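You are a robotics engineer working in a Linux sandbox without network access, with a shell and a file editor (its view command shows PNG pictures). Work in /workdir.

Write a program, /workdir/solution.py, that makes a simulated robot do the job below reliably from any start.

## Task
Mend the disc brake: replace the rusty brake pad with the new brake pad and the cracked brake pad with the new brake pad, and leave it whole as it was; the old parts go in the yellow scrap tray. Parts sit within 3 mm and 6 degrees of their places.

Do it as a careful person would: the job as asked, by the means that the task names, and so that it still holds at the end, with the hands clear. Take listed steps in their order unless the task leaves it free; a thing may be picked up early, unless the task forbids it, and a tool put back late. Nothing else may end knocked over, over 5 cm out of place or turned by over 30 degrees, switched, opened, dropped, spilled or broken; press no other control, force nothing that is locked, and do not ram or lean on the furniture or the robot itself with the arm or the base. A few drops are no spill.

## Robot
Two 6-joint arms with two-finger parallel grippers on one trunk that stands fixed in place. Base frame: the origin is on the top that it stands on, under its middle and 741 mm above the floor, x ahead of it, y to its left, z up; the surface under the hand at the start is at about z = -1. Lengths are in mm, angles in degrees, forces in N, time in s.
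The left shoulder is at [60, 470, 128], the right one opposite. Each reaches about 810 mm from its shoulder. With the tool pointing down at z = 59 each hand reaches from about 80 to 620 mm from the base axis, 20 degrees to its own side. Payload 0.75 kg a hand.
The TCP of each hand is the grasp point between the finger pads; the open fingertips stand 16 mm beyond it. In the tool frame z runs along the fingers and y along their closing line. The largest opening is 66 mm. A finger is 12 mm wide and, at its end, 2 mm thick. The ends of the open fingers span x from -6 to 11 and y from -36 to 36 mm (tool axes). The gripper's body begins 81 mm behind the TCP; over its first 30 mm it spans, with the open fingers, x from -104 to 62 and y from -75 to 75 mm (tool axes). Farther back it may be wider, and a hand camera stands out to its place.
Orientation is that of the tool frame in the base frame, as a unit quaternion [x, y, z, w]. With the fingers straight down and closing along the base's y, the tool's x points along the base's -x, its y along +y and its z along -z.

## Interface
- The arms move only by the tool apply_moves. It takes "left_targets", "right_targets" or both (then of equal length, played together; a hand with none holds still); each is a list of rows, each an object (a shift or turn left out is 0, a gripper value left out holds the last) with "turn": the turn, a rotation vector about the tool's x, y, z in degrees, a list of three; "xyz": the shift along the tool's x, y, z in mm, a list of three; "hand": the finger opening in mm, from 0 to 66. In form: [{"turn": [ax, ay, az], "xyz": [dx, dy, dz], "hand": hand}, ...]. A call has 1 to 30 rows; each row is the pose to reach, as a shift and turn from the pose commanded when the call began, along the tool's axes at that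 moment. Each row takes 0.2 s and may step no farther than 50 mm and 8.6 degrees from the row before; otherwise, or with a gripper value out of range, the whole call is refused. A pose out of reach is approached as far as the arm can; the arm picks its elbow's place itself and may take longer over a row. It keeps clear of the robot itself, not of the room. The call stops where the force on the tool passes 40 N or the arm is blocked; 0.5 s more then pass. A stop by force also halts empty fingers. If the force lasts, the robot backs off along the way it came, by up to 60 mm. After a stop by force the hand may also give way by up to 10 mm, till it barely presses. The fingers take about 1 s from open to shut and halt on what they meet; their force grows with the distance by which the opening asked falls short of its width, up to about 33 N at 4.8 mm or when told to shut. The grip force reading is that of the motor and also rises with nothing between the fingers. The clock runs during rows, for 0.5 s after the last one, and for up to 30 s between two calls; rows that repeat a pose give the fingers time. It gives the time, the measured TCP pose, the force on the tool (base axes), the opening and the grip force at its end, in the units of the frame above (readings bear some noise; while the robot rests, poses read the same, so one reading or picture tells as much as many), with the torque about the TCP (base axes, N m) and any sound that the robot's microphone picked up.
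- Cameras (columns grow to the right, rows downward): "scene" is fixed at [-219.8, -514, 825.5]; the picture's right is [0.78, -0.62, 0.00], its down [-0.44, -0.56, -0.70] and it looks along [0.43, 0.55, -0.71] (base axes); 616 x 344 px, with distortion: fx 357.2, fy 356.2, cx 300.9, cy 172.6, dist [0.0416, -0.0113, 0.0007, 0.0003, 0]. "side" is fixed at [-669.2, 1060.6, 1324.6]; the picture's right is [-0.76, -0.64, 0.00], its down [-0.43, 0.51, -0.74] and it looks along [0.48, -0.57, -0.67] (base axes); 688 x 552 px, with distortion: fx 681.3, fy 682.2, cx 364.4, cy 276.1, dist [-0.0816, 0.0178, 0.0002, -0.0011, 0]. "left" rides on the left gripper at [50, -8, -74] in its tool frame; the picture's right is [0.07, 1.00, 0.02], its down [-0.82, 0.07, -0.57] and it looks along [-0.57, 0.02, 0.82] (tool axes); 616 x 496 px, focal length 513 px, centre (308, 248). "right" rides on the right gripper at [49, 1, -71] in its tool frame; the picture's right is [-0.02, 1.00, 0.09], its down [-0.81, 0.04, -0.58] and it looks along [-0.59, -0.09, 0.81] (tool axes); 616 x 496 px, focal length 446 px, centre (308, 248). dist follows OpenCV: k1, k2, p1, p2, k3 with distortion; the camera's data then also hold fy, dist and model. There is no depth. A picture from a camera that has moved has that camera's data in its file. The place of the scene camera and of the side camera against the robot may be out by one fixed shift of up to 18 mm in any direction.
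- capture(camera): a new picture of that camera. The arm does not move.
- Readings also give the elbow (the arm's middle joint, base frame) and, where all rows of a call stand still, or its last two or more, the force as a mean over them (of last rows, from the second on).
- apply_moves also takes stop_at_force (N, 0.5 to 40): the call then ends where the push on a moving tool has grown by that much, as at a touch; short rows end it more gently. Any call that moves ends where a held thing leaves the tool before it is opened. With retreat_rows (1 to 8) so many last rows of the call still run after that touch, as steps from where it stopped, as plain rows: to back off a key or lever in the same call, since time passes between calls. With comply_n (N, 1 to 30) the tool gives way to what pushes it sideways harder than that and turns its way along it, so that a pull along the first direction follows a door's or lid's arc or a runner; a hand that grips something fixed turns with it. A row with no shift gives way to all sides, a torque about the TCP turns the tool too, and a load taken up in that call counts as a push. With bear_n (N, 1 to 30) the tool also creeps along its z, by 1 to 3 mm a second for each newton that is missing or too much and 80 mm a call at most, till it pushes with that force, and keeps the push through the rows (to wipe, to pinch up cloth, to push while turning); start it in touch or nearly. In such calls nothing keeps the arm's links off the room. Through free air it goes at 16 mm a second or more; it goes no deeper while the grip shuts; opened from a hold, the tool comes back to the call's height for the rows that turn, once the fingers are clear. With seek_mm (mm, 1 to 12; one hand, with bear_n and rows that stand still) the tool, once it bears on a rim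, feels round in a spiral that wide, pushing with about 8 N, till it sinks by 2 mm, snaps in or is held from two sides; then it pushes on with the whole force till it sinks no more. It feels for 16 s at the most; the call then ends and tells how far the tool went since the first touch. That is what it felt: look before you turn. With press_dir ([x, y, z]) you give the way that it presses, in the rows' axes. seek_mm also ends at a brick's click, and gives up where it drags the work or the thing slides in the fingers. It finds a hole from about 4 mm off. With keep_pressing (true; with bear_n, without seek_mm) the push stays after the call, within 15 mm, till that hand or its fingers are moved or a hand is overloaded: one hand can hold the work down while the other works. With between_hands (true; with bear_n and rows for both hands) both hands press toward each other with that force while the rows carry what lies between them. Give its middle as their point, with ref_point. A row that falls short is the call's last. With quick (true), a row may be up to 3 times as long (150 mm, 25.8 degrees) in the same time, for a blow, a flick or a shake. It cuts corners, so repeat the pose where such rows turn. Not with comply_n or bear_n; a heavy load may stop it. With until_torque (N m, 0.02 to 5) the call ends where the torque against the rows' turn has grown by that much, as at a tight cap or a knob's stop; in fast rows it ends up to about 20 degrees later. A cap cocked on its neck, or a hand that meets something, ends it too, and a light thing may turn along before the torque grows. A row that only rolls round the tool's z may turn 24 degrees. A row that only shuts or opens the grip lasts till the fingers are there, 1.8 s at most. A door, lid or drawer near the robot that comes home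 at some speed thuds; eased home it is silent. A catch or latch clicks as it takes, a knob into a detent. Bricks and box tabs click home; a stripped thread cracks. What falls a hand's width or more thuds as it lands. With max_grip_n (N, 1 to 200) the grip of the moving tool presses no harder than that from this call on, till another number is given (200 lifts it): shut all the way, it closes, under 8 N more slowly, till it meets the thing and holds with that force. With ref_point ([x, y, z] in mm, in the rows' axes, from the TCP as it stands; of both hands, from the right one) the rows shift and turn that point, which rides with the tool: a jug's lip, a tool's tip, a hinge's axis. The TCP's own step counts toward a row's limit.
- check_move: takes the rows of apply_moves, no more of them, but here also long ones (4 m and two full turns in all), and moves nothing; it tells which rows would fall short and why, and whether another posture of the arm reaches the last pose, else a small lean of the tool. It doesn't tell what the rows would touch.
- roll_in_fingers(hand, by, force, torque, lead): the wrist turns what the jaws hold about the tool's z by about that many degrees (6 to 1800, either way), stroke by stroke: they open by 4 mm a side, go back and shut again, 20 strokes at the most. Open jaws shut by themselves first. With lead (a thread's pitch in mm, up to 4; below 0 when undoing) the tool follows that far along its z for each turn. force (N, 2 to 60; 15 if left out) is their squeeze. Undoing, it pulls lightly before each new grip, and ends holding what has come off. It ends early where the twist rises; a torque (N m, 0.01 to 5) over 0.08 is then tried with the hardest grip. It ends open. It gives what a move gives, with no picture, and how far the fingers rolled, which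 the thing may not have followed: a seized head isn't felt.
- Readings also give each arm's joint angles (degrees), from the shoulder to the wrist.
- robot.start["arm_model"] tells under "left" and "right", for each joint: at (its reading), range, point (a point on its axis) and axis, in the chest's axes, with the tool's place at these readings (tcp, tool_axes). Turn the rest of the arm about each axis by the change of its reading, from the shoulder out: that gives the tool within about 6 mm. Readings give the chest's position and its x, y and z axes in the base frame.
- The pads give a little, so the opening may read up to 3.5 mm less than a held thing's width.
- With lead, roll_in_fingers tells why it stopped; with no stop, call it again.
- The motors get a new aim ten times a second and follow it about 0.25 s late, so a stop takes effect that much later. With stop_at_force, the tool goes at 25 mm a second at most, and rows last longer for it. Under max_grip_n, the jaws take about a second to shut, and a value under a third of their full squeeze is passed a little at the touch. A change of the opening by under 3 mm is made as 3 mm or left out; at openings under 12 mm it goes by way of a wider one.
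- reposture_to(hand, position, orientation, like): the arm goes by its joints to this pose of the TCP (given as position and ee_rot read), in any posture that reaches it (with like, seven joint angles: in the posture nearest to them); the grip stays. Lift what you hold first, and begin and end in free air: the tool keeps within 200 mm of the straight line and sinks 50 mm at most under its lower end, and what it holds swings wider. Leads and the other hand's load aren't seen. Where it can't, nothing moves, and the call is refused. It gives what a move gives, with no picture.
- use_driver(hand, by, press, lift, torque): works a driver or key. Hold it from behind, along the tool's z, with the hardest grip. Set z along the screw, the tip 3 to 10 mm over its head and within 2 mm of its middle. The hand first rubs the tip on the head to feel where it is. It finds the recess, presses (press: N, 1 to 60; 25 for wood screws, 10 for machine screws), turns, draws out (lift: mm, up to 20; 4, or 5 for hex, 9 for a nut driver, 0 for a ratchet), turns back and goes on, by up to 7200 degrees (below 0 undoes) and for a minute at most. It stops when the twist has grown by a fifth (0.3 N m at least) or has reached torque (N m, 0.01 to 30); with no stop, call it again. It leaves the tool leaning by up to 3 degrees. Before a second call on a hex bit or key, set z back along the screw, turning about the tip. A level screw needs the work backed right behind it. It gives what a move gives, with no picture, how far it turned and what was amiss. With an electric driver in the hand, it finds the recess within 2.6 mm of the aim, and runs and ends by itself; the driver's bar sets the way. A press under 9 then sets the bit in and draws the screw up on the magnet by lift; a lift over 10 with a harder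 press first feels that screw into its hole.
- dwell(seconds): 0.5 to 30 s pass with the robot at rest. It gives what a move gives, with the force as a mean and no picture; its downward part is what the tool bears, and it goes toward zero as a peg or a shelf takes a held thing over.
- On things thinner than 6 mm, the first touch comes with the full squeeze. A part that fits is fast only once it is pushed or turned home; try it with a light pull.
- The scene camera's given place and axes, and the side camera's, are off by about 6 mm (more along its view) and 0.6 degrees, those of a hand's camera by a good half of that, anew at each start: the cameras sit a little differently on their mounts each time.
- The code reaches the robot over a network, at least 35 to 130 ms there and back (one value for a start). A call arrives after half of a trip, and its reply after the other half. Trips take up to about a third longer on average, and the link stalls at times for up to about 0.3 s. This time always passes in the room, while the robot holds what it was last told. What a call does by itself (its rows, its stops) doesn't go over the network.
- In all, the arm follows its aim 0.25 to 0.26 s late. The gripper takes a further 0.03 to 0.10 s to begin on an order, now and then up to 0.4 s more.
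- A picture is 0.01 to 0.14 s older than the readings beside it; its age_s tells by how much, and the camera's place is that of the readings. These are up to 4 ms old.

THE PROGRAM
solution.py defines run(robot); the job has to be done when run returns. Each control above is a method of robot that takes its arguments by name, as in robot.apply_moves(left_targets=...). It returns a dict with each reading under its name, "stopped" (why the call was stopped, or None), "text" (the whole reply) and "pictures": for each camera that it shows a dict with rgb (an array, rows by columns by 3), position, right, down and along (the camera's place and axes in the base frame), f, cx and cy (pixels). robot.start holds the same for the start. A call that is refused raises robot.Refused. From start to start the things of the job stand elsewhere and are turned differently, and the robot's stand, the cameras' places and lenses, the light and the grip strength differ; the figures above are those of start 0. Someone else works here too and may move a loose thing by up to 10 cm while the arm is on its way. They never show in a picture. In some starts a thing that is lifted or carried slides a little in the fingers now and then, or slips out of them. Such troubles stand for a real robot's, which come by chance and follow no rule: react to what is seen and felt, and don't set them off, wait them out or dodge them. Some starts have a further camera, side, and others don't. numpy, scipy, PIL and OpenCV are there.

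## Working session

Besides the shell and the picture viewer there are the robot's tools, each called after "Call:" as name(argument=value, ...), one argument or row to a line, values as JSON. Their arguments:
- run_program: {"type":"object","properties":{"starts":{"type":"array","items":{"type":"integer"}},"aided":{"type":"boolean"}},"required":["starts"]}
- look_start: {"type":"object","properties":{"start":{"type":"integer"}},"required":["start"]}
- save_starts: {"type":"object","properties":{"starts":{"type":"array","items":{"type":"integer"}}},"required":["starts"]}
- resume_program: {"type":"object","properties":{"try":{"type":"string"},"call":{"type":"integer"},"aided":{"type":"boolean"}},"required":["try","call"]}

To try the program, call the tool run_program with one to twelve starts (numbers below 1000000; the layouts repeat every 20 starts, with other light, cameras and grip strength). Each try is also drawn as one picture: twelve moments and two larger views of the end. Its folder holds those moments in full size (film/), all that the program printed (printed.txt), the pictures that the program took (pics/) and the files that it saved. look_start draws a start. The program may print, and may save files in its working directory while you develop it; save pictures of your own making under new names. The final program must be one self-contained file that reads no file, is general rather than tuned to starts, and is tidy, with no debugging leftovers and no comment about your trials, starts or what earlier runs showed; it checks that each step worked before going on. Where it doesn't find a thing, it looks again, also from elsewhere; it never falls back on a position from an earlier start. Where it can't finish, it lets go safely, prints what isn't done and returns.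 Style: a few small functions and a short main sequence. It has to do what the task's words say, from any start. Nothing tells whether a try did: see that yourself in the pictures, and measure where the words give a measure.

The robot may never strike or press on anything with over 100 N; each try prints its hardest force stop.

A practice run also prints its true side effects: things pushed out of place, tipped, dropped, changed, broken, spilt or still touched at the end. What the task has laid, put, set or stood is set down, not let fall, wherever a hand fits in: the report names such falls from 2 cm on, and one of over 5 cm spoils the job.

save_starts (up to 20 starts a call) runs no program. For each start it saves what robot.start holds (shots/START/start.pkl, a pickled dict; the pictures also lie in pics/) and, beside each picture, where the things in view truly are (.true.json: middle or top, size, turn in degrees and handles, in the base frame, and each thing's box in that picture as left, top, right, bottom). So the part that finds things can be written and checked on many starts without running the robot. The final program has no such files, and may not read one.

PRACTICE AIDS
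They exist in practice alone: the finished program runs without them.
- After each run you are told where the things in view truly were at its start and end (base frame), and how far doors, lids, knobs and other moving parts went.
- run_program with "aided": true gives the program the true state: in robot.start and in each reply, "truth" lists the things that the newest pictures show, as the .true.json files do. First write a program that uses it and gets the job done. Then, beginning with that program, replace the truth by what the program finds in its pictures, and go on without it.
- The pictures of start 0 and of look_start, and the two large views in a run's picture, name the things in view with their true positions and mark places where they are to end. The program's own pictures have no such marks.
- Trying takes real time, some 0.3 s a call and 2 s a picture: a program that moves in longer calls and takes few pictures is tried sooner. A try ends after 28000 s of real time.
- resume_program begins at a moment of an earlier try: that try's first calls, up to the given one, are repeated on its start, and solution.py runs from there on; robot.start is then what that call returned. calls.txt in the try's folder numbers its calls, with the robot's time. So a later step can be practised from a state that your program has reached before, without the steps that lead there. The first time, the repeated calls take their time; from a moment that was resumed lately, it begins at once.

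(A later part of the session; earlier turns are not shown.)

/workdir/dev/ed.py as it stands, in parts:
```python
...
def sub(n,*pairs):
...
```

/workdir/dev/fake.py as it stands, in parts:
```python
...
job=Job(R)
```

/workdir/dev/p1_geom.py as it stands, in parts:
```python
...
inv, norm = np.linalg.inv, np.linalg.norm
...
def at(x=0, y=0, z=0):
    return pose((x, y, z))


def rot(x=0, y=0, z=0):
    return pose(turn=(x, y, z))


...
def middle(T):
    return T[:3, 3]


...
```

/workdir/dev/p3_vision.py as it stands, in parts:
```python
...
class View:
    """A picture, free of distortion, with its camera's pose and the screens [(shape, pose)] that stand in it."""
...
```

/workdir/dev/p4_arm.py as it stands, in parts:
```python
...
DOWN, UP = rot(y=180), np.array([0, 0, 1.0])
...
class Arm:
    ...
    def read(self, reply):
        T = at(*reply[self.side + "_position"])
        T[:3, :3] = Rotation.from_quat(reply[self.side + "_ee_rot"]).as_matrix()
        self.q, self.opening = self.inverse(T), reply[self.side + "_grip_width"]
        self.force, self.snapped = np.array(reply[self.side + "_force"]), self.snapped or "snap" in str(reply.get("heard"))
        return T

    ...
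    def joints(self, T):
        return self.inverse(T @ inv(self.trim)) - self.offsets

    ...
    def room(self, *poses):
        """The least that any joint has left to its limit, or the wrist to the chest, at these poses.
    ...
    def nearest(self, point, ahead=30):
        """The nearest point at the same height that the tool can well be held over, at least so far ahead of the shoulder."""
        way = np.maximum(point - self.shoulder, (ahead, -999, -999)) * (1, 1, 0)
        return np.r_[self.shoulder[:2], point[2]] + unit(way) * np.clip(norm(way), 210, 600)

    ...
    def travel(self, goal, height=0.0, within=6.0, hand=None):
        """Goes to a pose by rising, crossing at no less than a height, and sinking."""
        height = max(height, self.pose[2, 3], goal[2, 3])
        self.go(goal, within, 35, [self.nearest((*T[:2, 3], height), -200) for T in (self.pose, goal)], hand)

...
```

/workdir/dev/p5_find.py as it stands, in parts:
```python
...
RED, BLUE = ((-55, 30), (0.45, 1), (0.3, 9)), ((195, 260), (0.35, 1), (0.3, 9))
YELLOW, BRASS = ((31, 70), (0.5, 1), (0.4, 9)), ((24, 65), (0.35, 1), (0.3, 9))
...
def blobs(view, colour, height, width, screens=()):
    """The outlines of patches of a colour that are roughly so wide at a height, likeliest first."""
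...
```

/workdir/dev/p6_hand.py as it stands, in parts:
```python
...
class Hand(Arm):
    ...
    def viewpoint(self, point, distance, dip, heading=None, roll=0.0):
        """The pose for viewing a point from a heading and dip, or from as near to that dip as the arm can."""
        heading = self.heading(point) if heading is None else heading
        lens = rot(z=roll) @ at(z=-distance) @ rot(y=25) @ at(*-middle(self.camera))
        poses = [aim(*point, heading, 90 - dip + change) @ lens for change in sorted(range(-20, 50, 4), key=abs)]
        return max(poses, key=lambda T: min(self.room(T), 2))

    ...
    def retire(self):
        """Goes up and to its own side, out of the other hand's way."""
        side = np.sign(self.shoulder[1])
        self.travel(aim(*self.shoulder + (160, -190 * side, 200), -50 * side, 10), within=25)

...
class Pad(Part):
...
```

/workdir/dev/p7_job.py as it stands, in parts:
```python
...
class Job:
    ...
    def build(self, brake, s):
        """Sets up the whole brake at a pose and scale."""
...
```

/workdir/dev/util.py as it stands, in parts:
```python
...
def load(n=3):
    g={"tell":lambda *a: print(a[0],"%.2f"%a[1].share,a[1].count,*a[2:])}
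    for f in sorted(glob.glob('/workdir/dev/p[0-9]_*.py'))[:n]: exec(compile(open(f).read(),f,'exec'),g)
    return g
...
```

```bash
cd /workdir && sed -n 208,250p dev/p7_job.py && cat dev/p3_vision.py
```

```text
    def sight(self, hand, part):
        """Measures how a part sits in the hand; returns by how much that differs from what was thought."""
        views = self.side_views(part, hand)
        guess, screens = hand.pose @ hand.held, [hand.screens()[0], *self.assembly()]
        fits = []
        for spread, tries in (((3, 2, 3, 1.5, 4, 1.5), 12), ((6, 3, 6, 3, 20, 3), 40)):
            fits.append(Fit(views, [(part.shape, at())], guess, spread, hand.pose @ inv(PINCH), screens).search(tries, 6))
            if merit(fits[0], part, 1):
                break
        fit = max(fits, key=lambda fit: merit(fit, part) / (fit.count + 1))
        if not merit(fit, part):
            raise Trouble(f"the {part.name} is not seen in the hand")
        hand.held = inv(hand.pose) @ fit.pose
        if gap(hand.held, inv(hand.grip))[1] > 35:
            raise Trouble(f"the {part.name} has turned in the fingers")
        print('  sight', six(inv(self.brake) @ fit.pose @ inv(part.seat)), '%.2f %.2f' % (fit.share, fit.fill)) #D
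        return norm(apply(fit.pose, part.shape.corners) - apply(guess, part.shape.corners), axis=1).max()

    def askew(self, part, views, cell=4, r=32):
        """Fits, borne out by each of the views, of a part that lies or sticks on the brake, turned any way."""
        body, top, screens, found = [(part.shape, at())], self.brake @ at(z=25), self.assembly(), []
        shifts = np.mgrid[-44:45:2, -36:37:2, -24:25:2].reshape(3, -1).T
        cells = [(view.project(middle(top) + shifts) - view.project(middle(top))) / cell + r for view in views]
        cells = np.clip(cells, 0, 2 * r).round().astype(int)
        for turn in np.random.default_rng(0).normal(size=(1500, 3)) * (40, 35, 20):
            X = top @ rot(*turn) @ part.seat @ at(*-part.centre(at()))
            match = np.min([view.matches(X, *view.outline(body, X)[:2], cell, r)[c[:, 1], c[:, 0]] for view, c in zip(views, cells)], axis=0)
            found.append((match.max(), at(*shifts[match.argmax()]) @ X))
        for _, X in sorted(found, key=lambda pair: -pair[0])[:60]:
            fit = Fit(views, body, X, (4, 4, 4, 8, 8, 8), screens=screens).refine(widths=(7, 5, 5, 3, 3, 2, 1.2, 0.8))
            singles = (Fit([view], body, fit.pose, [0.3] * 6, screens=screens).refine(widths=(1.2, 0.8)) for view in views)
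            apart = all(norm(part.centre(fit.pose) - centre) > 14 for centre in self.lookalikes(part))
            if apart and merit(fit, part, 1) and all(merit(single, part) for single in singles):
                yield fit

    def inspect(self, part):
        """Looks whether a part is in its seat or on the brake; returns whether it is home."""
        part.seated = False
        self.right.retire()
        views, spread = self.side_views(part, self.right), np.r_[1.5 + 3 * abs(part.way), 2, 2, 2]
        fits = [Fit(views, [(part.shape, at())], self.out(part, d), spread, screens=self.assembly()).search(2, 1) for d in np.arange(0, part.depth, 12)]
        tell('inspect0', max(fits, key=lambda f: merit(f, part)), part.name) #D
# ---------------------------------------------------------------- fitting shapes to pictures

GLEAM = 1.5  # the gleam on the pin's shaft lies this far over its axis, and is twice as wide


class View:
    """A picture, free of distortion, with its camera's pose and the screens [(shape, pose)] that stand in it."""

    def __init__(self, picture):
        self.f, self.centre = picture["f"], np.array([picture["cx"] - 0.5, picture["cy"] - 0.5])
        self.rgb = np.ascontiguousarray(picture["rgb"], np.uint8)
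        if "dist" in picture:
            lens = np.array([[self.f, 0, self.centre[0]], [0, self.f, self.centre[1]], [0, 0, 1]])
            given = lens * [1, picture.get("fy", self.f) / self.f, 1]
            self.rgb = cv2.undistort(self.rgb, given, np.array(picture["dist"], float), None, lens)
        self.pose, self.screens = at(*picture["position"]), []
        self.pose[:3, :3] = Rotation.from_matrix(np.c_[picture["right"], picture["down"], picture["along"]]).as_matrix()
        self.size = np.array(self.rgb.shape[1::-1])
        self.smooth = np.sqrt(cv2.GaussianBlur(self.rgb.astype(np.float32), (0, 0), 0.8) + 8) * 16
        self.grain = 0.5 + float(np.median(norm(self.smooth[:, 2:] - self.smooth[:, :-2], axis=2))) / 2
        self.maps = {}

    def project(self, points):
        points = (points - middle(self.pose)) @ self.pose[:3, :3]
        return points[..., :2] / np.maximum(points[..., 2:], 1) * self.f + self.centre

    def rays(self, pixels, depth):
        """The points that pixels show at a depth."""
        return apply(self.pose, np.c_[(np.reshape(pixels, (-1, 2)) - self.centre) / self.f, np.ones(np.size(pixels) // 2)] * depth)

    def cast(self, pixels, height):
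        """Where the rays through pixels come down to a height."""
        eye = self.pose[2, 3]
        return self.rays(pixels, (eye - height) / np.maximum(eye - self.rays(pixels, 1)[:, 2:], 0.05))

    def sample(self, pixels):
        return cv2.remap(self.smooth, pixels.astype(np.float32), None, cv2.INTER_LINEAR, borderMode=cv2.BORDER_REPLICATE)

    def hidden(self, points, screens):
        behind = np.zeros(len(points), bool)
        for shape, T in screens:
            behind[~behind] = shape.hides(apply(inv(T), middle(self.pose)), apply(inv(T), points[~behind]))
        return behind

    def clear(self, screens):
        """The mask of what lies beside some screens."""
        grid = np.mgrid[2:self.size[0]:4, 2:self.size[1]:4].T
        hidden = self.hidden(self.rays(grid, 1500), screens).reshape(grid.shape[:2]).astype(np.uint8)
        return cv2.resize(cv2.dilate(hidden, None), self.size.tolist()) == 0

    def outline(self, parts, X, screens=(), margin=-4):
        """The visible edge points of parts [(shape, pose)] of a body at X, in its frame, their directions, and which gleam."""
        found, eye = [], middle(self.pose)
        for k, (shape, T) in enumerate(parts):
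            i = shape.outline(apply(inv(X @ T), eye))
            points = apply(X @ T, shape.points[i]) + np.outer(shape.gleams[i], (0, 0, GLEAM))
            pixels = self.project(points)
            keep = (pixels > -margin).all(1) & (pixels < self.size - 1 + margin).all(1)
            others = [(s, X @ U) for n, (s, U) in enumerate(parts) if n != k]
            keep[keep] = ~self.hidden((points + 0.6 * unit(eye - points))[keep], [*others, *screens, *self.screens])
            found.append((apply(inv(X), points[keep]), shape.ways[i[keep]] @ T[:3, :3].T, shape.gleams[i[keep]]))
        return [np.concatenate(column) for column in zip(*found)]

    def normals(self, X, points, ways):
        along = unit(self.project(apply(X, points + 0.2 * ways)) - self.project(apply(X, points)))
        return along[:, ::-1] * [1, -1]

    def crossings(self, pixels, normals, reach, flanks):
        """Where edges, or bright ridges with flanks so far off, cross each normal, and how clear they are (0 to 1)."""
        t = np.arange(-reach - 2, reach + 3.0)
        line = pixels[:, None] + t[None, :, None] * normals[:, None]
        side = (normals[:, ::-1] * [1, -1])[:, None]
        a, b, c = (self.sample(line + k * side) for k in (-2, 0, 2))
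        mean = (a + b + c) / 3
        g = norm(mean[:, 2:] - mean[:, :-2], axis=2) / 2
        if flanks.any():
            beside = np.maximum(*(self.sample(line + k * (flanks[:, None] * normals)[:, None]).min(2) for k in (-1, 1)))
            g[flanks > 0] = (mean.min(2) - beside)[flanks > 0, 1:-1] / 2
        lo, mid, hi = g[:, :-2], g[:, 1:-1], g[:, 2:]
        clear = np.maximum(mid - 0.8 * self.grain - norm(a - c, axis=2)[:, 2:-2] / 4, 0) * ((mid >= lo) & (mid > hi))
        return t[2:-2] + np.clip(0.5 * (hi - lo) / np.maximum(2 * mid - lo - hi, 1e-3), -1, 1), clear / (clear + 1.5 * self.grain)

    def edge_maps(self, cell):
        """For eight directions, how near each cell of the picture is to an edge of that direction."""
        if cell not in self.maps:
            soft = cv2.GaussianBlur(self.smooth, (0, 0), 0.9)
            gy, gx = np.gradient(soft, axis=(0, 1))
            maps = []
            for t in np.arange(8) * np.pi / 8:
                g = norm(gx * np.cos(t) + gy * np.sin(t), axis=2) - 2 * norm(gy * np.cos(t) - gx * np.sin(t), axis=2)
                g = np.maximum(g - 0.3 * self.grain, 0).astype(np.float32)
                g = cv2.dilate(g / (g + 1.5 * self.grain), np.ones((cell | 1, cell | 1), np.uint8))
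                maps.append(cv2.GaussianBlur(g, (0, 0), 0.6 * cell)[::cell, ::cell])
            self.maps[cell] = np.array(maps) - 0.7 * np.mean(maps, axis=0)
        return self.maps[cell]

    def matches(self, X, points, ways, cell, r, weights=1.0, shift=0):
        """How well an outline at X, less a shift in pixels, meets the edges when slid by up to r cells each way."""
        every = len(points) // 250 + 1
        points, ways, maps = points[::every], ways[::every], self.edge_maps(cell) * weights
        turns = np.round(bearing(self.normals(X, points, ways).T) / 22.5).astype(int) % 8
        cells = np.round((self.project(apply(X, points)) - shift) / cell).astype(int)
        cells = np.clip(cells, -r - 1, np.array(maps.shape[:0:-1]) + r) + r + 1
        padded, n = np.pad(maps, ((0,), (2 * r + 1,), (2 * r + 1,))), 2 * r + 1
        return every * sum((padded[t, v:v + n, u:u + n] for t, (u, v) in zip(turns, cells)), np.zeros((n, n), np.float32))


class Fit:
    """The pose of a body, drawn from a guess onto the edges in some views.

    spread is the guess's uncertainty along and about the axes of pivot, by default the base's at the body's middle.
    """

    def __init__(self, views, parts, guess, spread, pivot=None, screens=()):
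        self.views, self.parts, self.screens = views, parts, screens
        self.pivot = at(*apply(guess @ parts[0][1], parts[0][0].corners.mean(0))) if pivot is None else pivot
        self.body, self.spread = inv(self.pivot) @ guess, np.array(spread, float)
        self.change, self.score, self.share, self.count = np.zeros(6), -1e9, 0.0, 0

    def placed(self, change):
        return self.pivot @ unsix(change * self.spread) @ self.body

    @property
    def pose(self):
        return self.placed(self.change)

    def slopes(self, view, change, points):
        pixels = view.project(apply(self.placed(change), points))
        moved = [view.project(apply(self.placed(change + 0.01 * e), points)) for e in np.eye(6)]
        return pixels, (np.stack(moved, axis=2) - pixels[..., None]) / 0.01

    def refine(self, change=None, widths=(5, 3, 2, 1.2, 0.8)):
        """Descends from one start, and keeps the result if it is the best so far."""
        change = self.change if change is None else change
        for k, width in enumerate(widths):
            X, rows = self.placed(change), []
            if k % 2 == 0:
                outlines = [view.outline(self.parts, X, self.screens) for view in self.views]
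            for view, (points, ways, gleams) in zip(self.views, outlines):
                if len(points) > 11:
                    normals, (pixels, slopes) = view.normals(X, points, ways), self.slopes(view, change, points)
                    flanks = gleams * (0.5 + GLEAM * view.f / norm(apply(X, points) - middle(view.pose), axis=1))
                    rows.append((np.einsum("nc,nck->nk", normals, slopes), *view.crossings(pixels, normals, int(3 * width + 2), flanks)))
            if not rows:
                return self
            (slopes, where, clear), step = map(np.vstack, zip(*rows)), np.zeros(6)
            for _ in range(8):
                pull = clear * np.exp(-0.5 * ((where - (slopes @ step)[:, None]) / width) ** 2)
                weight = pull.max(1) / (1 + width ** 2)
                misses = (pull * where).sum(1) / (pull.sum(1) + 1e-9)
                step = np.linalg.solve(slopes.T @ (slopes * weight[:, None]) + np.eye(6), slopes.T @ (weight * misses) - change)
            change = change + step
        score = (pull.max(1) - 0.12).sum() - 2 * change @ change
        if score > self.score:
            self.change, self.score, self.count, self.share = change, score, len(pull), (pull.max(1) > 0.2).mean()
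        return self

    def slide(self, change, cell, weights=1.0):
        """Slides one outline over the first view, whose cells have weights; gives the two best matches as (match, change)."""
        view, X = self.views[0], self.placed(change)
        points, ways, _ = view.outline(self.parts, X, self.screens, margin=20)
        if len(points) < 12:
            return
        pixels, slopes = self.slopes(view, change, points)
        slope = slopes.mean(0)
        r = int(np.clip(2.5 * norm(slope, axis=1).max(), 6, 150) / cell)
        match = view.matches(X, points, ways, cell, r, weights, slope @ change)
        for _ in range(2):
            (v, u), best = np.unravel_index(match.argmax(), match.shape), change
            for _ in range(2):
                now = view.project(apply(self.placed(best), points)).mean(0) - pixels.mean(0)
                best = best + np.linalg.pinv(slope, 0.02) @ (np.array([u - r, v - r]) * cell - slope @ change - now)
            yield match[v, u] - 0.5 * best @ best, best
            match[max(v - 3, 0):v + 4, max(u - 3, 0):u + 5] = -1e9

    def search(self, tries=8, starts=4, cell=3):
        """Slides the outlines of several likely poses over the first view, and refines the best matches."""
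        changes = [np.zeros(6), *np.random.default_rng(0).normal(size=(tries - 1, 6)) * 0.9]
        matches = sorted((match for change in changes for match in self.slide(change, cell)), key=lambda m: -m[0])
        for _, change in matches[:starts]:
            self.refine(change, (7, 5, 3, 2, 1.2, 0.8))
        return self.refine()
```

```bash
cd /workdir && cat dev/p1_geom.py dev/p4_arm.py && cat dev/final.sh dev/build.sh dev/fake.py dev/cases.py dev/ed.py
```

```text
"""Mends a disc brake: cover off, pin out, old pads to the tray, new pads in, pin in, cover on.

Poses are 4 x 4 matrices, lengths mm, angles degrees. The brake's frame has its origin in the middle
of the caliper's top, x along the pin from head to tip, and z up.
"""
import contextlib
import functools
import time

import cv2
import numpy as np
from scipy.optimize import least_squares
from scipy.spatial import ConvexHull
from scipy.spatial.transform import Rotation

inv, norm = np.linalg.inv, np.linalg.norm


# ---------------------------------------------------------------- poses

def pose(shift=(0, 0, 0), turn=(0, 0, 0)):
    T = np.eye(4)
    T[:3, :3] = cv2.Rodrigues(np.radians(np.array(turn, float)))[0]
    T[:3, 3] = shift
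    return T


def at(x=0, y=0, z=0):
    return pose((x, y, z))


def rot(x=0, y=0, z=0):
    return pose(turn=(x, y, z))


def six(T):
    """Shift and rotation vector of a pose."""
    return np.r_[T[:3, 3], Rotation.from_matrix(T[:3, :3]).as_rotvec(degrees=True)]


def unsix(v):
    return pose(v[:3], v[3:])


def apply(T, points):
    return np.asarray(points, float) @ T[:3, :3].T + T[:3, 3]


def unit(v):
    return v / np.maximum(norm(v, axis=-1, keepdims=True), 1e-9)


def middle(T):
    return T[:3, 3]


def bearing(v):
    return np.degrees(np.arctan2(v[1], v[0]))


def gap(A, B):
    """The distance and the angle between two poses."""
    step = six(inv(A) @ B)
    return norm(step[:3]), norm(step[3:])


# ---------------------------------------------------------------- the arms

DOWN, UP = rot(y=180), np.array([0, 0, 1.0])
OPEN = 66.0
UPPER_ARM, FOREARM, HAND, REACH, CHEST_RADIUS = (59.55, 300.0), 300.0, 199.8, 598, 130
JOINT_RANGE = np.array([(-170, 170), (-98, 66), (30, 157), (-170, 170), (12, 122), (-170, 170)])
STIFFNESS = np.array([1.3, 4.2, 3.9, 1.2, 1.3, 0.3])  # N m per degree
STICK = np.array([0.05, 0.05, 0.07, 0.12, 0.1, 0.25])  # smaller errors of a joint are left alone
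SLACK = np.array([3.5, 3.5, 6, 6, 6, 8])  # so much lead with no force to match: the robot has dropped the command


class Trouble(Exception):
    """A step did not work out."""


class Astray(Trouble):
    """A part is not where this hand can take it."""


def aim(x, y, z, heading, tilt):
    """A pose of the tool whose fingers point down, tilted toward a heading, with the camera behind them."""
    return at(x, y, z) @ rot(z=heading) @ rot(y=-tilt) @ DOWN


class Arm:
    """Moves one soft arm. Joint angles are as read; offsets and trim turn them into true poses of the tool."""

    def __init__(self, robot, side):
        self.robot, self.side = robot, side
        self.chest = np.round(robot.start["chest position"])
        self.shoulder = self.chest + robot.start["arm_model"][side]["point"][1]
        self.offsets, self.trim, self.snapped = np.zeros(6), at(), False
        self.lag = np.outer((-1, 1), (0.3, 0.6, 0.5, 0.2, 0.25, 0.3))  # the command's lead, going back and forth
        self.command = self.read(robot.start)

    def read(self, reply):
        T = at(*reply[self.side + "_position"])
        T[:3, :3] = Rotation.from_quat(reply[self.side + "_ee_rot"]).as_matrix()
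        self.q, self.opening = self.inverse(T), reply[self.side + "_grip_width"]
        self.force, self.snapped = np.array(reply[self.side + "_force"]), self.snapped or "snap" in str(reply.get("heard"))
        return T

    def elbow(self, q):
        return pose(self.shoulder, (0, 0, q[0])) @ rot(y=q[1]) @ pose((UPPER_ARM[0], 0, UPPER_ARM[1]), (0, q[2], 0))

    def forward(self, q):
        return self.elbow(q) @ pose((0, 0, FOREARM), (0, 0, q[3])) @ rot(y=q[4]) @ pose((0, 0, HAND), (0, 0, q[5]))

    def inverse(self, T):
        x, y, z = apply(T, (0, 0, -HAND)) - self.shoulder
        a, b, crook = norm(UPPER_ARM), FOREARM, np.arctan2(*UPPER_ARM)
        d = np.clip(norm((x, y, z)), 10, a + b - 1e-6)
        lift = np.arctan2(np.hypot(x, y), z) - np.arccos((d * d + a * a - b * b) / (2 * a * d)) - crook
        q = np.degrees([np.arctan2(y, x), lift, np.arccos((d * d - a * a - b * b) / (2 * a * b)) + crook])
        R = inv(rot(z=q[0]) @ rot(y=q[1] + q[2])) @ T
        wrist = np.arctan2([R[1, 2], np.hypot(R[0, 2], R[1, 2]), R[2, 1]], [R[0, 2], R[2, 2], -R[2, 0]])
        return np.r_[q, np.degrees(wrist)]

    def tool(self, q):
        return self.forward(q + self.offsets) @ self.trim

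    def joints(self, T):
        return self.inverse(T @ inv(self.trim)) - self.offsets

    @property
    def pose(self):
        return self.tool(self.q)

    def room(self, *poses):
        """The least that any joint has left to its limit, or the wrist to the chest, at these poses.

        Beyond the arm's reach, the lean that the tool needs counts against it.
        """
        q, wrists = np.array([self.joints(T) for T in poses]), np.array([apply(T, (0, 0, -HAND)) for T in poses])
        leans = np.degrees(np.maximum(norm(wrists - self.shoulder, axis=1) - REACH, 0) / HAND)
        q[:, 2] = np.maximum(q[:, 2], JOINT_RANGE[2, 0] - leans)
        return min((q - JOINT_RANGE[:, 0]).min(), (JOINT_RANGE[:, 1] - q).min(), norm(wrists - self.chest, axis=1).min() - CHEST_RADIUS)

    def nearest(self, point, ahead=30):
        """The nearest point at the same height that the tool can well be held over, at least so far ahead of the shoulder."""
        way = np.maximum(point - self.shoulder, (ahead, -999, -999)) * (1, 1, 0)
        return np.r_[self.shoulder[:2], point[2]] + unit(way) * np.clip(norm(way), 210, 600)

    def wind_up(self, q, force):
        """How far the joints' commands must lead for the tool to push with this force."""
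        levers = np.array([middle(self.tool(q + 0.1 * e) - self.tool(q)) for e in np.eye(6)]) / np.radians(0.1) / 1000
        return levers @ force / STIFFNESS

    def send(self, path, hand=None):
        """Commands a path of joint angles; False if the robot stopped early."""
        poses = [self.command]
        for q in path:
            last, step = poses[-1], six(inv(poses[-1]) @ self.forward(q))
            n = int(max(norm(step[:3]) / 45, norm(step[3:]) / 8)) + 1
            poses += [last @ unsix(step * k / n) for k in range(1, n + 1)]
        for first in range(1, len(poses), 20):
            chunk = poses[first:first + 20]
            steps = [six(inv(self.command) @ T).tolist() for T in chunk]
            rows = [{"xyz": s[:3], "turn": s[3:], **({} if hand is None else {"hand": float(hand)})} for s in steps]
            try:
                reply = self.robot.apply_moves(**{self.side + "_targets": rows})
            except self.robot.Refused as refusal:
                raise Trouble(f"a move of the {self.side} arm was refused") from refusal
            reached = self.read(reply)
            slack = (self.inverse(chunk[-1]) - self.q + self.wind_up(self.q, self.force) + 180) % 360 - 180
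            if reply["stopped"] or (abs(slack) > SLACK).any():
                print('  !! slack', self.robot.n, slack) #D
                self.command = reached
                return False
            self.command = chunk[-1]
        return True

    def near(self, T):
        """Joint angles within their ranges that put the tool at the place of a pose, turned as much like it as can be."""
        outward = unit(np.cross(T[:3, 2], middle(T) - self.shoulder))
        leaning = (self.joints(pose(middle(T), outward * angle) @ at(*-middle(T)) @ T) for angle in range(0, 90, 2))
        q = next((q for q in leaning if q[2] > JOINT_RANGE[2, 0] and q[4] < JOINT_RANGE[4, 1]), None)
        if q is None:
            raise Trouble(f"the {self.side} arm does not reach")
        for _ in range(6):
            free, q = q, np.clip(q, *(JOINT_RANGE + (-3, 3)).T)
            if (q == free).all():
                break
            q = q + (self.joints(at(*middle(T - self.tool(q))) @ self.tool(q)) - q + 180) % 360 - 180
        return np.clip(q, *(JOINT_RANGE + (-3, 3)).T)

    def glide(self, goal, pace=30.0, via=(), force=None, hand=None, urge=0.0):
        """Goes to a pose along straight lines, with each joint's command led against its friction and a force."""
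        points = np.array([middle(self.pose), *via, middle(goal)])
        marks = np.cumsum(np.r_[0, norm(np.diff(points, axis=0), axis=1)])
        start, turn = self.q, self.near(goal) - self.q
        n = int(max(marks[-1] / pace, abs(turn).max() / 7)) + 1
        path = []
        for t in np.arange(1, n + 1) / n:
            T = self.tool(start + turn * t)
            T[:3, 3] = [np.interp(t * marks[-1], marks, c) for c in points.T]
            path.append(self.near(T))
        way, commands = np.zeros(6), []
        for before, q in zip([start, *path], path):
            way = np.clip(way + (q - before) / STICK, -1, 1)
            lead = self.lag.mean(0) + way ** 3 * (np.ptp(self.lag, axis=0) / 2 + urge)
            commands.append(q + lead + (0 if force is None else self.wind_up(q, force)))
        went = self.send(commands, hand)
        if went and force is None:
            for j in np.flatnonzero((abs(way) == 1) & ((n > 1) | (way * (self.q - start) > 0.1))):
                miss = np.clip((commands[-1] - self.q)[j] - self.lag[int(way[j] > 0), j], -0.6, 0.6)
                self.lag[:, j] += miss * np.array((0.2, 0.45) if way[j] > 0 else (0.45, 0.2))
            self.lag = np.sort(self.lag, axis=0)
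        return went

    def go(self, goal, within=0.7, pace=30.0, via=(), hand=None, point=(0, 0, 0), loose=(0, 0, 0)):
        """Goes through free air as near to a pose as it can, and corrects until a point of the tool is there.

        An error along the direction loose counts less.
        """
        if self.room(goal) < -3: print('  !! beyond range', self.joints(goal)) #D
        goal, urge, loose = self.tool(self.near(goal)), np.zeros(6), np.array(loose)
        for k in range(12):
            before = self.joints(goal) - self.q
            if not self.glide(goal, pace, () if k else via, hand=hand, urge=urge):
                raise Trouble(f"the {self.side} arm was stopped")
            stuck = (abs(before) > STICK) & ((self.joints(goal) - self.q) * np.sign(before) > 0.6 * abs(before))
            urge = np.where(stuck, np.minimum(urge + 0.07, 0.4), 0)
            off = apply(self.pose, point) - apply(goal, point)
            if max(norm(off - 0.6 * loose * (off @ loose)), 0.9 * gap(goal, self.pose)[1]) < within * (1 + 0.06 * k):
                break
        else: print('  !! go left', off, gap(goal, self.pose)[1]) #D

    def travel(self, goal, height=0.0, within=6.0, hand=None):
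        """Goes to a pose by rising, crossing at no less than a height, and sinking."""
        height = max(height, self.pose[2, 3], goal[2, 3])
        self.go(goal, within, 35, [self.nearest((*T[:2, 3], height), -200) for T in (self.pose, goal)], hand)

    def rest(self, hand=None, rows=1):
        """Stays where it is, with no strain on the joints."""
        self.send([self.q + self.lag.mean(0)] * rows, hand)

    def fingers(self, opening):
        self.rest(opening, 5)

    def shove(self, way, length, most, step=5.0, start=None):
        """Goes along a line against what resists it, with no more force than most, or until it snaps in; returns how far it got."""
        start = self.pose if start is None else start
        reach = done = middle(self.pose - start) @ way
        stalls, self.snapped = 0, False
        while done < length - 1 and stalls < 2 and not self.snapped:
            give = middle(self.tool(self.q + self.wind_up(self.q, way)) - self.pose) @ way
            ahead = min(done + step, length)
            reach = min(max(reach, done) + step, ahead + most * give)
            force = max(reach - ahead, 0) / give
            self.glide(at(*way * ahead) @ start, step / 2 + 0.1, force=way * force)
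            gain = middle(self.pose - start) @ way - done
            done += gain
            stalls += force > most - 0.01 and gain < 0.5
            print('   shove', self.robot.n, round(force, 1), round(done, 1), middle(self.pose - start) - way * done, six(self.pose @ inv(start))[3:], self.force, self.opening) #D
        self.rest()
        return done


cd /workdir; cat dev/p[1-9]_*.py | grep -v '#D$' | python3 -c "import sys; sys.stdout.write(sys.stdin.read().rstrip() + '\n')" > solution.py; python3 -m py_compile solution.py && wc -l solution.py
cd /workdir; cat dev/p[1-9]_*.py dev/dbg.py > solution.py; python3 -m py_compile solution.py && wc -l solution.py
import sys,re,time;sys.path.insert(0,'dev')
from util import *
g=load(7);globals().update({k:v for k,v in g.items() if not k.startswith('__')})
class R: start=pickle.load(open('shots/0/start.pkl','rb'))
job=Job(R)
exec(open('dev/fake.py').read())
import json
cases=[]
for d in sorted(glob.glob('runs/0*_start*')):
    if int(d[5:8])<24 or int(d[5:8])==31: continue
    try: L,F=pickle.load(open(d+'/log.pkl','rb'))
    except: continue
    m=re.search(r'^brake \[(.*?)\] s ([\d.]+)',open(d+'/printed.txt').read(),re.M)
    if not m: continue
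    brake,s=unsix(np.array(m.group(1).split(),float)),float(m.group(2));table=brake[2,3]-136*s
    caps=[e for e in L if e['name']=='capture']
    files=dict(zip([e['n'] for e in caps],sorted((f for f in glob.glob(d+'/pics/*.png') if '/000_' not in f),key=lambda f:int(f.split('/')[-1].split('_')[0]))))
    def raw(n):
        p=json.load(open(files[n][:-4]+'.json'));T=at(*p['position']);T[:3,:3]=Rotation.from_matrix(np.c_[p['right'],p['down'],p['along']]).as_matrix();return T,p
    cams={f['n']:f['cam'] for f in F if f['n']};count={}
    for e in caps:
        side=e['kw']['camera'];n=e['n']
        if side not in('left','right') or n not in files: continue
        T,p=raw(n)
        if T[2,3]<table+340 or T[2,2]>-0.85: continue
        k=min((k for k in cams if side in files[k]),key=lambda k:abs(k-n));cam=T@inv(raw(k)[0])@cams[k]
        for t in e['r'].get('truth') or []:
            if 'brake pad' not in t['name']: continue
            c=np.array(t['centre']);P=apply(inv(cam),c);px=P[:2]/P[2]*p['f']+(308,248)
            if abs(t['tilt']-90)<10 or t['tilt']<8 or c[2]>table+160 or not(130<px[0]<490 and 60<px[1]<250): continue
            key=(t['name'],*np.round(c/8))
            count[key]=count.get(key,0)+1
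            if count[key]<=3: cases.append(dict(file=files[n],cam=cam,brake=brake,s=s,t=t,tag=d[5:8]+'.'+d[14:]+':'+str(n)))
pickle.dump(cases,open('/tmp/cases.pkl','wb'));print(len(cases))
print([(c['tag'],c['t']['name'][:3],c['t']['tilt'],c['t']['centre'][2]) for c in cases][::2])
import glob
def sub(n,*pairs):
    f=glob.glob(f'/workdir/dev/p{n}_*.py')[0] if isinstance(n,int) else '/workdir/dev/'+n
    t=open(f).read()
    for a,b in zip(pairs[::2],pairs[1::2]):
        if '…' in a:
            x,y=a.split('…');assert t.count(x)==1,(t.count(x),x);i=t.index(x);j=t.index(y,i+len(x)) if y else len(t);t=t[:i]+b+t[j:]
        else:
            assert a in t,a;t=t.replace(a,b)
    open(f,'w').write(t)
```

```bash
cd /workdir && cat dev/log.sh && grep -n -B6 "does not reach" runs/034_start82/printed.txt | cut -c1-220 | head -60; grep -n -B5 "out of reach" runs/034_start83/printed.txt | cut -c1-220 | head -40
```

```text
# log.sh run[.start] [grep pattern] [from pattern]
cd /workdir; r=${1%%.*}; s=${1#*.}; [ "$s" = "$1" ] && s='*'
for d in runs/$(printf %03d $((10#$r)))_start$s; do echo $d; sed -n "/${3:-.}/,\$p" $d/printed.txt | grep -v -e '^ *[~^]*$' -e '^ *File' -e Traceback -e 'try: main' | grep -E -e "${2:-.}" | sed 's/  */ /g; s/\[ /[/g; s/\. / /g; s/ \]/]/g' | awk '/^ shove/{printf "%s/%s ", $3,$4; s=1; next} {if(s)print ""; s=0; print substr($0,1,220)}'; done
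398-671 recognise [ 20.7   2.  -43.   17.6  62.2   7.4] share 0.64 591 fill 0.70 cracked pad 50 22 merit 55 [219.5 216.6 -26.3] [0.4 0.8 0.4]
399-671 recognise [ 16.1   2.3 -23.9  27.9  52.1  -3.5] share 0.62 648 fill 0.48 cracked pad 50 22 merit 42 [220.3 227.7 -13.2] [ 0.5 -0.8 -0.3]
400-673 confirm [-2.3  0.9  0.   0.9  0.2  1. ] share 0.14 665 fill 0.02 0 [208.5 227.1  -4.7] [0.4 0.8 0.4]
401-  both 0.36
402-675 recognise [ -2.6 -31.2   1.2   1.7   1.   -5.9] share 0.59 492 fill 0.61 cracked pad 40 0 merit 34 [302.9 194.3   5.5] [-1. -0. -0.]
403-675 recognise [ 16.9 -46.8 -48.   -9.6 -16.    7.5] share 0.67 506 fill 0.65 cracked pad 50 22 merit 44 [319.8 181.1 -33. ] [-0.9  0.3  0. ]
404:Setback: the left arm does not reach.
405-  at call 675
406-  !! beyond range [-70.2 -23.3  81.3   6.2 127.6  53.9]
407-684 recognise [ 23.1  -2.3   3.   60.5 -33.5  20.9] share 0.73 340 fill 0.88 cracked pad 50 22 merit 38 [337.1 202.8  19.4] [ 0.4 -0.8  0.4]
408:Setback: the left arm does not reach.
409-  at call 686
410-696 recognise [ 21.2  -9.2 -59.6  36.5  60.    3.6] share 0.59 533 fill 0.49 cracked pad 50 22 merit 21 [223.7 218.2 -44.3] [ 0.3 -0.9  0.3]
411:Setback: the left arm does not reach.
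--
416-709 confirm [ 0.3  0.7 -0.   0.2 -0.  -0. ] share 0.17 644 fill 0.02 0 [207.4 229.   -4.1] [0.4 0.9 0.2]
417-  both 0.43
418-711 recognise [ -2.  -31.9   0.1   1.1  -0.3  -5.7] share 0.61 486 fill 0.63 cracked pad 40 0 merit 39 [303.2 193.9   4.5] [-1. -0. -0.]
419-711 recognise [ 14.7 -45.2 -42.6  -7.7 -17.9  -7. ] share 0.71 492 fill 0.66 cracked pad 50 22 merit 56 [316.9 183.2 -27.6] [-0.9  0.3  0. ]
420-713 confirm [ 0.6 -0.  -0.6  0.7 -0.8  0.3] share 0.66 601 fill 0.00 0 [305.4 191.4   5.3] [1. 0. 0.]
421-  both 0.62
422:Setback: the left arm does not reach.
423-  at call 713
424-722 recognise [ 24.8  -3.7   2.4  35.1 -26.4  10.6] share 0.62 212 fill 0.67 cracked pad 50 22 merit 19 [337.  200.7  19. ] [ 0.7 -0.6  0.3]
425:Setback: the left arm does not reach.
426-  at call 724
427:Setback: the left arm does not reach.
428-  at call 736
429-  !! beyond range [-78.1 -17.9  76.3  12.2 127.2  69.6]
430-746 recognise [ 24.6  -1.7 -53.2  18.2  62.6   6.9] share 0.70 589 fill 0.76 cracked pad 50 22 merit 69 [223.6 212.9 -36.6] [0.4 0.8 0.4]
431-748 confirm [-0.8  0.3 -0.  -0.4  0.1 -0.1] share 0.24 662 fill 0.00 0 [220.1 238.6 -19.5] [0.5 0.9 0.2]
432-  both 0.42
433-750 recognise [ 16.2 -46.3 -45.1  -6.3 -15.4  -7.2] share 0.66 490 fill 0.66 cracked pad 50 22 merit 46 [318.2 182.5 -30.2] [-1.   0.3  0. ]
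434:Setback: the left arm does not reach.
227-423 recognise [-10.1 -19.7  -8.4  -1.6  29.9   2.7] share 0.70 594 fill 0.89 rusty pad 60 22 merit 136 [316.8  -7.8 144.1] [0.9 0.5 0. ]
228-425 recognise [ -6.  -25.5  -0.1   6.7  11.3  -3.6] share 0.59 213 fill 0.85 rusty pad 40 0 merit 32 [437.7 -76.3   3.8] [ 1.   0.2 -0.2]
229-425 confirm [-0.3  0.1  0.2 -0.6  0.4 -0.4] share 0.73 640 fill 0.90 172 [316.6  -6.9 145.1] [0.9 0.5 0. ]
230-  both 0.72
231-  sunk -130.1
232:Setback: the rusty pad is out of reach.
--
257-486 recognise [ 7.6 20.2  3.8  5.3 -4.1 -1.1] share 0.83 616 fill 0.90 rusty pad 40 0 merit 199 [ 304.3 -128.8    5.1] [ 1.  -0.  -0.1]
258-488 recognise [ 1.6  5.   1.8  4.1 -3.  -3.2] share 0.84 556 fill 0.89 rusty pad 40 0 merit 197 [ 303.3 -127.8    6.4] [ 1.  -0.  -0.1]
259-488 confirm [-0.1 -0.  -0.6 -0.8  0.5 -0. ] share 0.80 557 fill 0.92 205 [ 303.  -128.3    9. ] [ 1. -0.  0.]
260-  both 0.77
261-  sunk -6.2
262:Setback: the rusty pad is out of reach.
--
265-499 recognise [15.4 22.6 -1.1 -0.1 -2.  -3.5] share 0.87 370 fill 0.92 rusty pad 40 0 merit 136 [ 305.4 -133.5    1.2] [ 1. -0. -0.]
266-501 recognise [ 3.6  8.2  1.2  0.2 -0.2 -3.2] share 0.78 616 fill 0.93 rusty pad 40 0 merit 217 [ 305.5 -131.6    6.5] [ 1. -0. -0.]
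267-501 confirm [ 0.3 -0.3 -0.3  0.1 -0.4  0.2] share 0.78 616 fill 0.92 211 [ 303.9 -130.4    8.7] [1. 0. 0.]
268-  both 0.73
269-  sunk -6.8
270:Setback: the rusty pad is out of reach.
--
272-510 recognise [-2.3  6.3  2.5  7.5 -5.5 -0.8] share 0.83 607 fill 0.91 rusty pad 40 0 merit 206 [ 304.5 -128.6    3.3] [ 1.  -0.  -0.2]
273-512 recognise [ 1.8  5.8  0.3  0.7  0.6 -3.1] share 0.68 622 fill 0.93 rusty pad 40 0 merit 164 [ 302.1 -127.2    5.7] [ 1.  0. -0.]
274-512 confirm [-0.2  0.2 -0.6 -0.1  0.2  0.1] share 0.67 628 fill 0.93 156 [ 302.7 -128.8    9. ] [1. 0. 0.]
275-  both 0.72
276-  sunk -6.6
277:Setback: the rusty pad is out of reach.
--
280-523 recognise [12.1 26.   5.8  0.1  0.2 -3.4] share 0.72 675 fill 0.83 rusty pad 40 0 merit 163 [ 304.7 -129.6    8.2] [1. 0. 0.]
281-525 recognise [-0.8  7.1  0.9  0.1 -0.3 -3.3] share 0.78 617 fill 0.91 rusty pad 40 0 merit 215 [ 305.3 -131.7    6.3] [ 1. -0. -0.]
282-525 confirm [-0.3 -0.9 -0.2  0.5 -0.3  0.5] share 0.78 617 fill 0.91 215 [ 304.5 -130.     8.2] [1. 0. 0.]
283-  both 0.73
284-  sunk -6.4
285:Setback: the rusty pad is out of reach.
--
288-534 recognise [-1.9  5.4  4.5  5.4 -2.8 -2.4] share 0.79 589 fill 0.90 rusty pad 40 0 merit 190 [ 303.7 -127.6    5.9] [ 1.   0.  -0.1]
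289-536 recognise [ 3.2  3.2  0.3  1.1  0.3 -3.3] share 0.67 624 fill 0.93 rusty pad 40 0 merit 158 [ 302.4 -127.2    5.6] [ 1.  0. -0.]
290-536 confirm [-0.1  0.2 -0.4  0.   0.1  0.1] share 0.68 628 fill 0.93 165 [ 302.7 -128.5    8. ] [1. 0. 0.]
291-  both 0.73
292-  sunk -5.9
```

```bash
cd /workdir && cat dev/p2_shapes.py | sed -n 50,128p; cat dev/dbg.py dev/inject.py
```

```text
    def outline(self, eye):
        """Indices of the edge points that show from the eye."""
        to_eye = unit(eye - self.points)
        a, b = (self.na * to_eye).sum(1) > 0, (self.nb * to_eye).sum(1) > 0
        i = np.flatnonzero((a ^ b) | (a & b & self.sharp) | self.gleams)
        return i[~self.hides(eye, self.points[i] + 0.6 * to_eye[i] + 0.05 * (self.na[i] + self.nb[i]))]


def box(x, y, z):
    """Corners of a box; each span is a pair, or one number for a half width."""
    x, y, z = (s if np.ndim(s) else (-s, s) for s in (x, y, z))
    return [(a, b, c) for a in x for b in y for c in z]


def slab(x, half):
    """A prism along x, from the half of its (y, z) profile."""
    return [(a, s * y, z) for a in x for s in (-1, 1) for y, z in half]


def rod(x, radius, y=0.0, z=0.0, sides=20):
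    """A prism or cone along x, with a corner on top."""
    angles = np.arange(sides) * 2 * np.pi / sides
    return [(a, y + r * np.sin(t), z + r * np.cos(t)) for a, r in zip(x, np.broadcast_to(radius, len(x))) for t in angles]


def square(x, y, z):
    """The outline of a level rectangle, as a line of a Shape."""
    return [(-x, -y, z), (x, -y, z), (x, y, z), (-x, y, z), (-x, -y, z)], (0, 0, 1)


@functools.lru_cache
def finger_shapes(opening):
    """The fingers in the tool frame: their outline as the hand's camera sees it, and their bulk."""
    def pair(points):
        return [(np.array(points) + [0, opening / 2, 0]) * [1, s, 1] for s in (-1, 1)]

    rim = [(-13.75, 2.88, -25), (-1.36, 0, 16), (8.6, 0, 16), (8.6, 1.5, 16), (17.32, 18.04, -25)]
    middle = box((-14.7, 18.6), (2, 19), (-25,))
    bulk = [middle + box((-2.2, 9.4), (-0.7, 2.2), (16.7,)), middle + box((-24, 21.5), (4.5, 31), (-42, -62)),
            box((10, 22.3), (4.5, 30), (-37.5, -60))]
    return (Shape([], lines=[(line, (0.6, 0, -0.8)) for line in pair(rim)], step=0.5),
            Shape([solid for points in bulk for solid in pair(points)], step=10))


def caliper_shape(s):
    """The caliper with its disc and base plate."""
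    body = slab((-40.7, 40.7), [(50.4, 0), (60, -10), (60, -36.1), (38.5, -52.7)])
    plate = box(67.6, 140, (-136, -127.2))
    disc = slab((-4.9, 4.9), [(108.2 * np.cos(t), 108.2 * (np.sin(t) - 1)) for t in np.radians(np.arange(0, 90, 6))])
    pistons = [rod((k * 40.7, k * 49.5), 21.8, z=-26.9, sides=32) for k in (-1, 1)]
    bosses = [rod((k * 25, k * 34.8), 8.7, z=9.5) for k in (-1, 1)]
    bolts = [rod((-45, -40.7), 7, k * 47.5, -24, 8) for k in (-1, 1)]
    rails = [box(19, (k * 28.5, k * 32), (0, 4)) for k in (-1, 1)]
    bracket, nipple, hub = box((47, 55), 45, (-127.2, -20)), box((27, 35), (-52.5, -44.5), (0, 11.5)), rod((-30, 0), 58, 0, -126, 12)
    window = [([(k * 20.5, -27.5, 0), (k * 20.5, 27.5, 0)], (0, 0, 1)) for k in (-1, 1)]
    return Shape([body, plate, disc, *pistons, *bosses], [*bolts, *rails, bracket, nipple, hub], window, s)


def cover_shape(s):
    return Shape([box(23.6, 35.6, (0, 33))], lines=[square(21.2, 14.8, 33), (square(21.2, 33.2, 0)[0], (0, 0, -1))], scale=s)


def pin_shape(s):
    head, neck = rod((-59.6, -44.1), 7.8, z=9.5), rod((-44.1, -34.8), 4.3, z=9.5)
    shaft = [(x, 0, 9.5) for x in np.linspace(-34, 38.7, 5)], (0, 0, 0)
    return Shape([head, neck], lines=[shaft], scale=s, step=0.5)


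def pad_shape(s):
    x = (-19.73, -15.26)
    tab = slab(x, [(10.7, -2.3), (10.7, 50.8), (7.8, 54.9)])
    back = slab(x, [(25.4, -1.3), (27.3, -3.2), (27.3, -38.5), (25.4, -40.5)])
    lining = box((x[1], -5.6), 26.4, (-39.5, -5.4))
    hole = [([(a, y, z + 8.6) for y, z, _ in square(3.9, 3.9, 0)[0]], (k, 0, 0)) for a, k in zip(x, (-1, 1))]
    groove = [([(-5.6, y, -39.5), (-5.6, y, -5.4)], (1, 0, 0)) for y in (-0.8, 0.8)]
    return Shape([tab, back, lining], lines=hole + groove, scale=s, step=1.0, seams=False)



import pickle, traceback
np.set_printoptions(precision=1, suppress=True, linewidth=250, legacy='1.25')
LOG, FITS = [], []
class Spy:
    def __init__(s, robot): s.r = robot; s.start = robot.start; s.Refused = robot.Refused; s.n = 0; s.last = robot.start
    def __getattr__(s, name):
        def call(**kw):
            r = getattr(s.r, name)(**kw); s.n += 1
            if 'time_s' in r: s.last = r
            e = {k: v for k, v in r.items() if k not in ('pictures', 'text')}
            extra = {k: v for k, v in e.items() if v and not k.startswith(('left', 'right', 'chest', 'time', 'truth', 'taken', 'stops so'))}
            if extra: print('  !! call', s.n, (e.get('stopped') or '')[:90], e.get('heard') or '', [k for k in extra if not k.startswith(('stopped', 'heard'))] or '')
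            if name == 'apply_moves' and 'short' in r['text']: print('  !! call', s.n, r['text'][:400].replace('\n', ' | '))
            LOG.append(dict(n=s.n, name=name, kw=kw, r=e, text=r.get('text')))
            return r
        return call
def tell(what, fit, *more):
    print(SPY.n, what, fit.change * fit.spread, 'share %.2f' % fit.share, fit.count, 'fill %.2f' % fit.fill if hasattr(fit, 'fill') else '', *more)
    for v in fit.views:
        P, *_ = v.outline(fit.parts, fit.pose, fit.screens)
        FITS.append(dict(n=getattr(v, 'n', 0), at=SPY.n, what=what, px=v.project(apply(fit.pose, P)).astype(np.float32), share=fit.share, X=fit.pose, cam=v.pose))
_search, _view = Fit.search, Hand.view
def _s(*a, **k):
    fit = _search(*a, **k); name = traceback.extract_stack(limit=2)[0].name
    if name not in ('recognise', '<genexpr>', '<listcomp>', 'inspect', '__init__'): tell(name, fit)
    return fit
Fit.search = _s
def _v(self):
    v = _view(self); v.n = SPY.n; return v
Hand.view = _v
main = run
def run(robot):
    global SPY
    SPY = Spy(robot); t = time.process_time()
    try: main(SPY)
    except Exception: print(traceback.format_exc())
    print('END calls', SPY.n, 'time', SPY.last['time_s'], 'cpu', round(time.process_time() - t))
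    pickle.dump((LOG, FITS), open('log.pkl', 'wb'))
    print(' ' * 3000)
# test aid: lets parts go during a carry, to exercise the recovery
PLAN = {}
_send = Hand.send
def _inject(self, path, hand=None):
    if self.load and self.load.name in PLAN:
        pts = np.array([middle(self.pose)] + [middle(self.tool(q - self.lag.mean(0))) for q in path]); d = np.cumsum(norm(np.diff(pts, axis=0), axis=1))
        if len(path) > 2 and not self.load.seated:
            if d[-1] > PLAN[self.load.name]:
                cut = int(np.searchsorted(d, PLAN.pop(self.load.name))) + 1
                path = list(path)[:cut]; path += [path[-1] + RNG.normal(size=6) * (.7, .7, .7, 2, 2, 3)] * 2; plain = self.robot.apply_moves; wide = min(self.opening + 16, 66)
                def patched(**kw):
                    for r in kw[self.side + '_targets'][-3:]: r['hand'] = wide
                    return plain(**kw)
                self.robot.apply_moves = patched
                Arm.send(self, path); del self.robot.apply_moves
                path = [path[-1]]; Arm.send(self, path * 5, 0)
                print('  !! call', self.robot.n, 'INJECTED', self.load.name, middle(self.pose).round())
            else: PLAN[self.load.name] -= d[-1]
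    return _send(self, path, hand)
Hand.send = _inject
_persist = Job.persist
def _p(self, step, hand, part):
    global RNG
    if 'RNG' not in globals(): RNG = np.random.default_rng(int(self.robot.start['pictures']['left']['rgb'].sum()) + SALT)
    PLAN.clear()
    if any(w in step.__name__ + ' ' + part.name for w in DROPS): PLAN[part.name] = RNG.uniform(*SPAN)
    print('  !! call', self.robot.n, '==', step.__name__, part.name)
    _persist(self, step, hand, part)
    if step.__name__ + ' ' + part.name == LAST: raise Trouble('TEST OVER')
Job.persist = _p
```

```bash
cd /workdir && cat > /tmp/t.py <<'E'
exec(open('dev/fake.py').read())
import traceback
L,F=pickle.load(open('runs/034_start82/log.pkl','rb'))
job.build(at(250,-30,130),1.0)
class Rb:
    Refused=KeyError
def fake(hand):
    def send(path,hand_=None):
        hand.q=path[-1]-hand.lag.mean(0); return True
    hand.send=send; hand.lag*=0
for h in (job.left,job.right): fake(h)
rng=np.random.default_rng(0);bad=0;n=0
for t in range(40):
    hand=(job.left,job.right)[t%2]
    last=np.array([rng.uniform(80,450),rng.uniform(-550,400),0]);swing=rng.choice([0,20,-20])
    hand.retire()
    for k, step in enumerate([(0, 0), (0, 0), (-100, 200), (-100, -200), (120, 200), (120, -200), (-220, 0), (220, 0)]):
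        spot = hand.nearest(np.r_[last[:2] + step, 20]);n+=1
        heading = hand.heading(spot) + (swing + (0 if k else 35)) * np.sign(hand.shoulder[1])
        T=hand.viewpoint(spot, 410 if k else 300, 80 if k == 1 else 68, heading)
        try: hand.travel(T,230,12)
        except Trouble as e:
            tb=sys.exc_info()[2]
            while tb.tb_next: tb=tb.tb_next
            X=tb.tb_frame.f_locals['T']
            bad+=1;print(hand.side,k,spot.round(),'from',middle(hand.pose).round(),'goal',middle(T).round(),round(hand.room(T)),tb.tb_frame.f_back.f_code.co_name,middle(X).round(),X[:3,2].round(2),hand.joints(X).round())
print(bad,n)
E
python3 /tmp/t.py
```

```text
right 3 [  90. -701.   20.] from [ 201. -290.  331.] goal [ -18. -696.  331.] 13 glide [ 106. -466.  331.] [ 0.   -0.05 -1.  ] [ 17. -52. 107.  -4. 125. -77.]
1 320
```

```bash
cd /workdir/dev && cat > /tmp/e.py <<'E'
from ed import sub
sub(4,"for T in (self.pose, goal)], hand)","for T in np.linspace(self.pose, goal, 5)], hand)")
sub(6,"    rests, how it can lie; flips,","    rests, how it can be set down; perches, how else it can come to lie; flips,",
"way, least, tinted, draws, tugs, pushes, rolls, flips = UP, 40, 1, [], [], [], [0], [at()]","way, least, tinted, perches, draws, tugs, pushes, rolls, flips = UP, 40, 1, [], [], [], [], [0], [at()]",
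"    tinted = 2\n","    tinted, perches = 2, [rot(x=90), rot(x=-90)]\n",
"class OldPad(Pad):\n    rests, least = Pad.rests[1:], 70\n","class OldPad(Pad):\n    least = 70\n")
sub(7,"    def spots(self, colour, height, width):…    def find_brake","""    def spots(self, colour, height, width, *hands):
        \"\"\"Where the fixed cameras show a colour, about within the reach of some hands.\"\"\"
        views = [View(self.robot.capture(camera=name)["pictures"][name]) for name in ("scene", "side") if name in self.robot.start["pictures"]]
        spots = [points.mean(0) for view in views for points in blobs(view, colour, height, width)]
        return [spot for spot in spots if all(norm(hand.nearest(spot) - spot) < 130 for hand in hands)]

""",
"self.spots(RED, 105, 100)[:2]","self.spots(RED, 105, 100, self.left, self.right)[:2]",
"self.spots(YELLOW, 25, 165)[:2]","self.spots(YELLOW, 25, 165, self.left)[:2]",
"        for rest in part.rests:\n","        for rest in part.rests + part.perches:\n",
"if height > floor + 38.5 else []","if part in self.new and height > floor + 38.5 else []")
E
PYTHONPATH=. python3 /tmp/e.py; cd ..; bash dev/build.sh; sed -i 's/range(40)/range(160)/' /tmp/t.py; python3 /tmp/t.py
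sed -i "s/if abs(t\['tilt'\]-90)<10 or t\['tilt'\]<8 or c\[2\]>table+160 or/if (abs(t['tilt']-90)<10 and c[2]<table+20) or (t['tilt']<8 and ('new' in t['name'] or c[2]>table+80)) or c[2]>table+160 or/" dev/cases.py; python3 dev/cases.py
```

```text
1340 solution.py
right 3 [ 109. -674.   20.] from [ 115. -300.  331.] goal [  16. -619.  331.] 8 glide [  90. -454.  331.] [-0.04 -0.03 -1.  ] [ 30. -52. 107.  -1. 128. -11.]
1 1280
11
[('024.22:524', 'cra', 61, 139.0), ('024.22:561', 'cra', 61, 139.0), ('032.76:347', 'cra', 122, 136.0), ('033.79:660', 'cra', 60, 24.0), ('034.85:406', 'rus', 0, 45.0), ('034.85:456', 'rus', 0, 45.0)]
```

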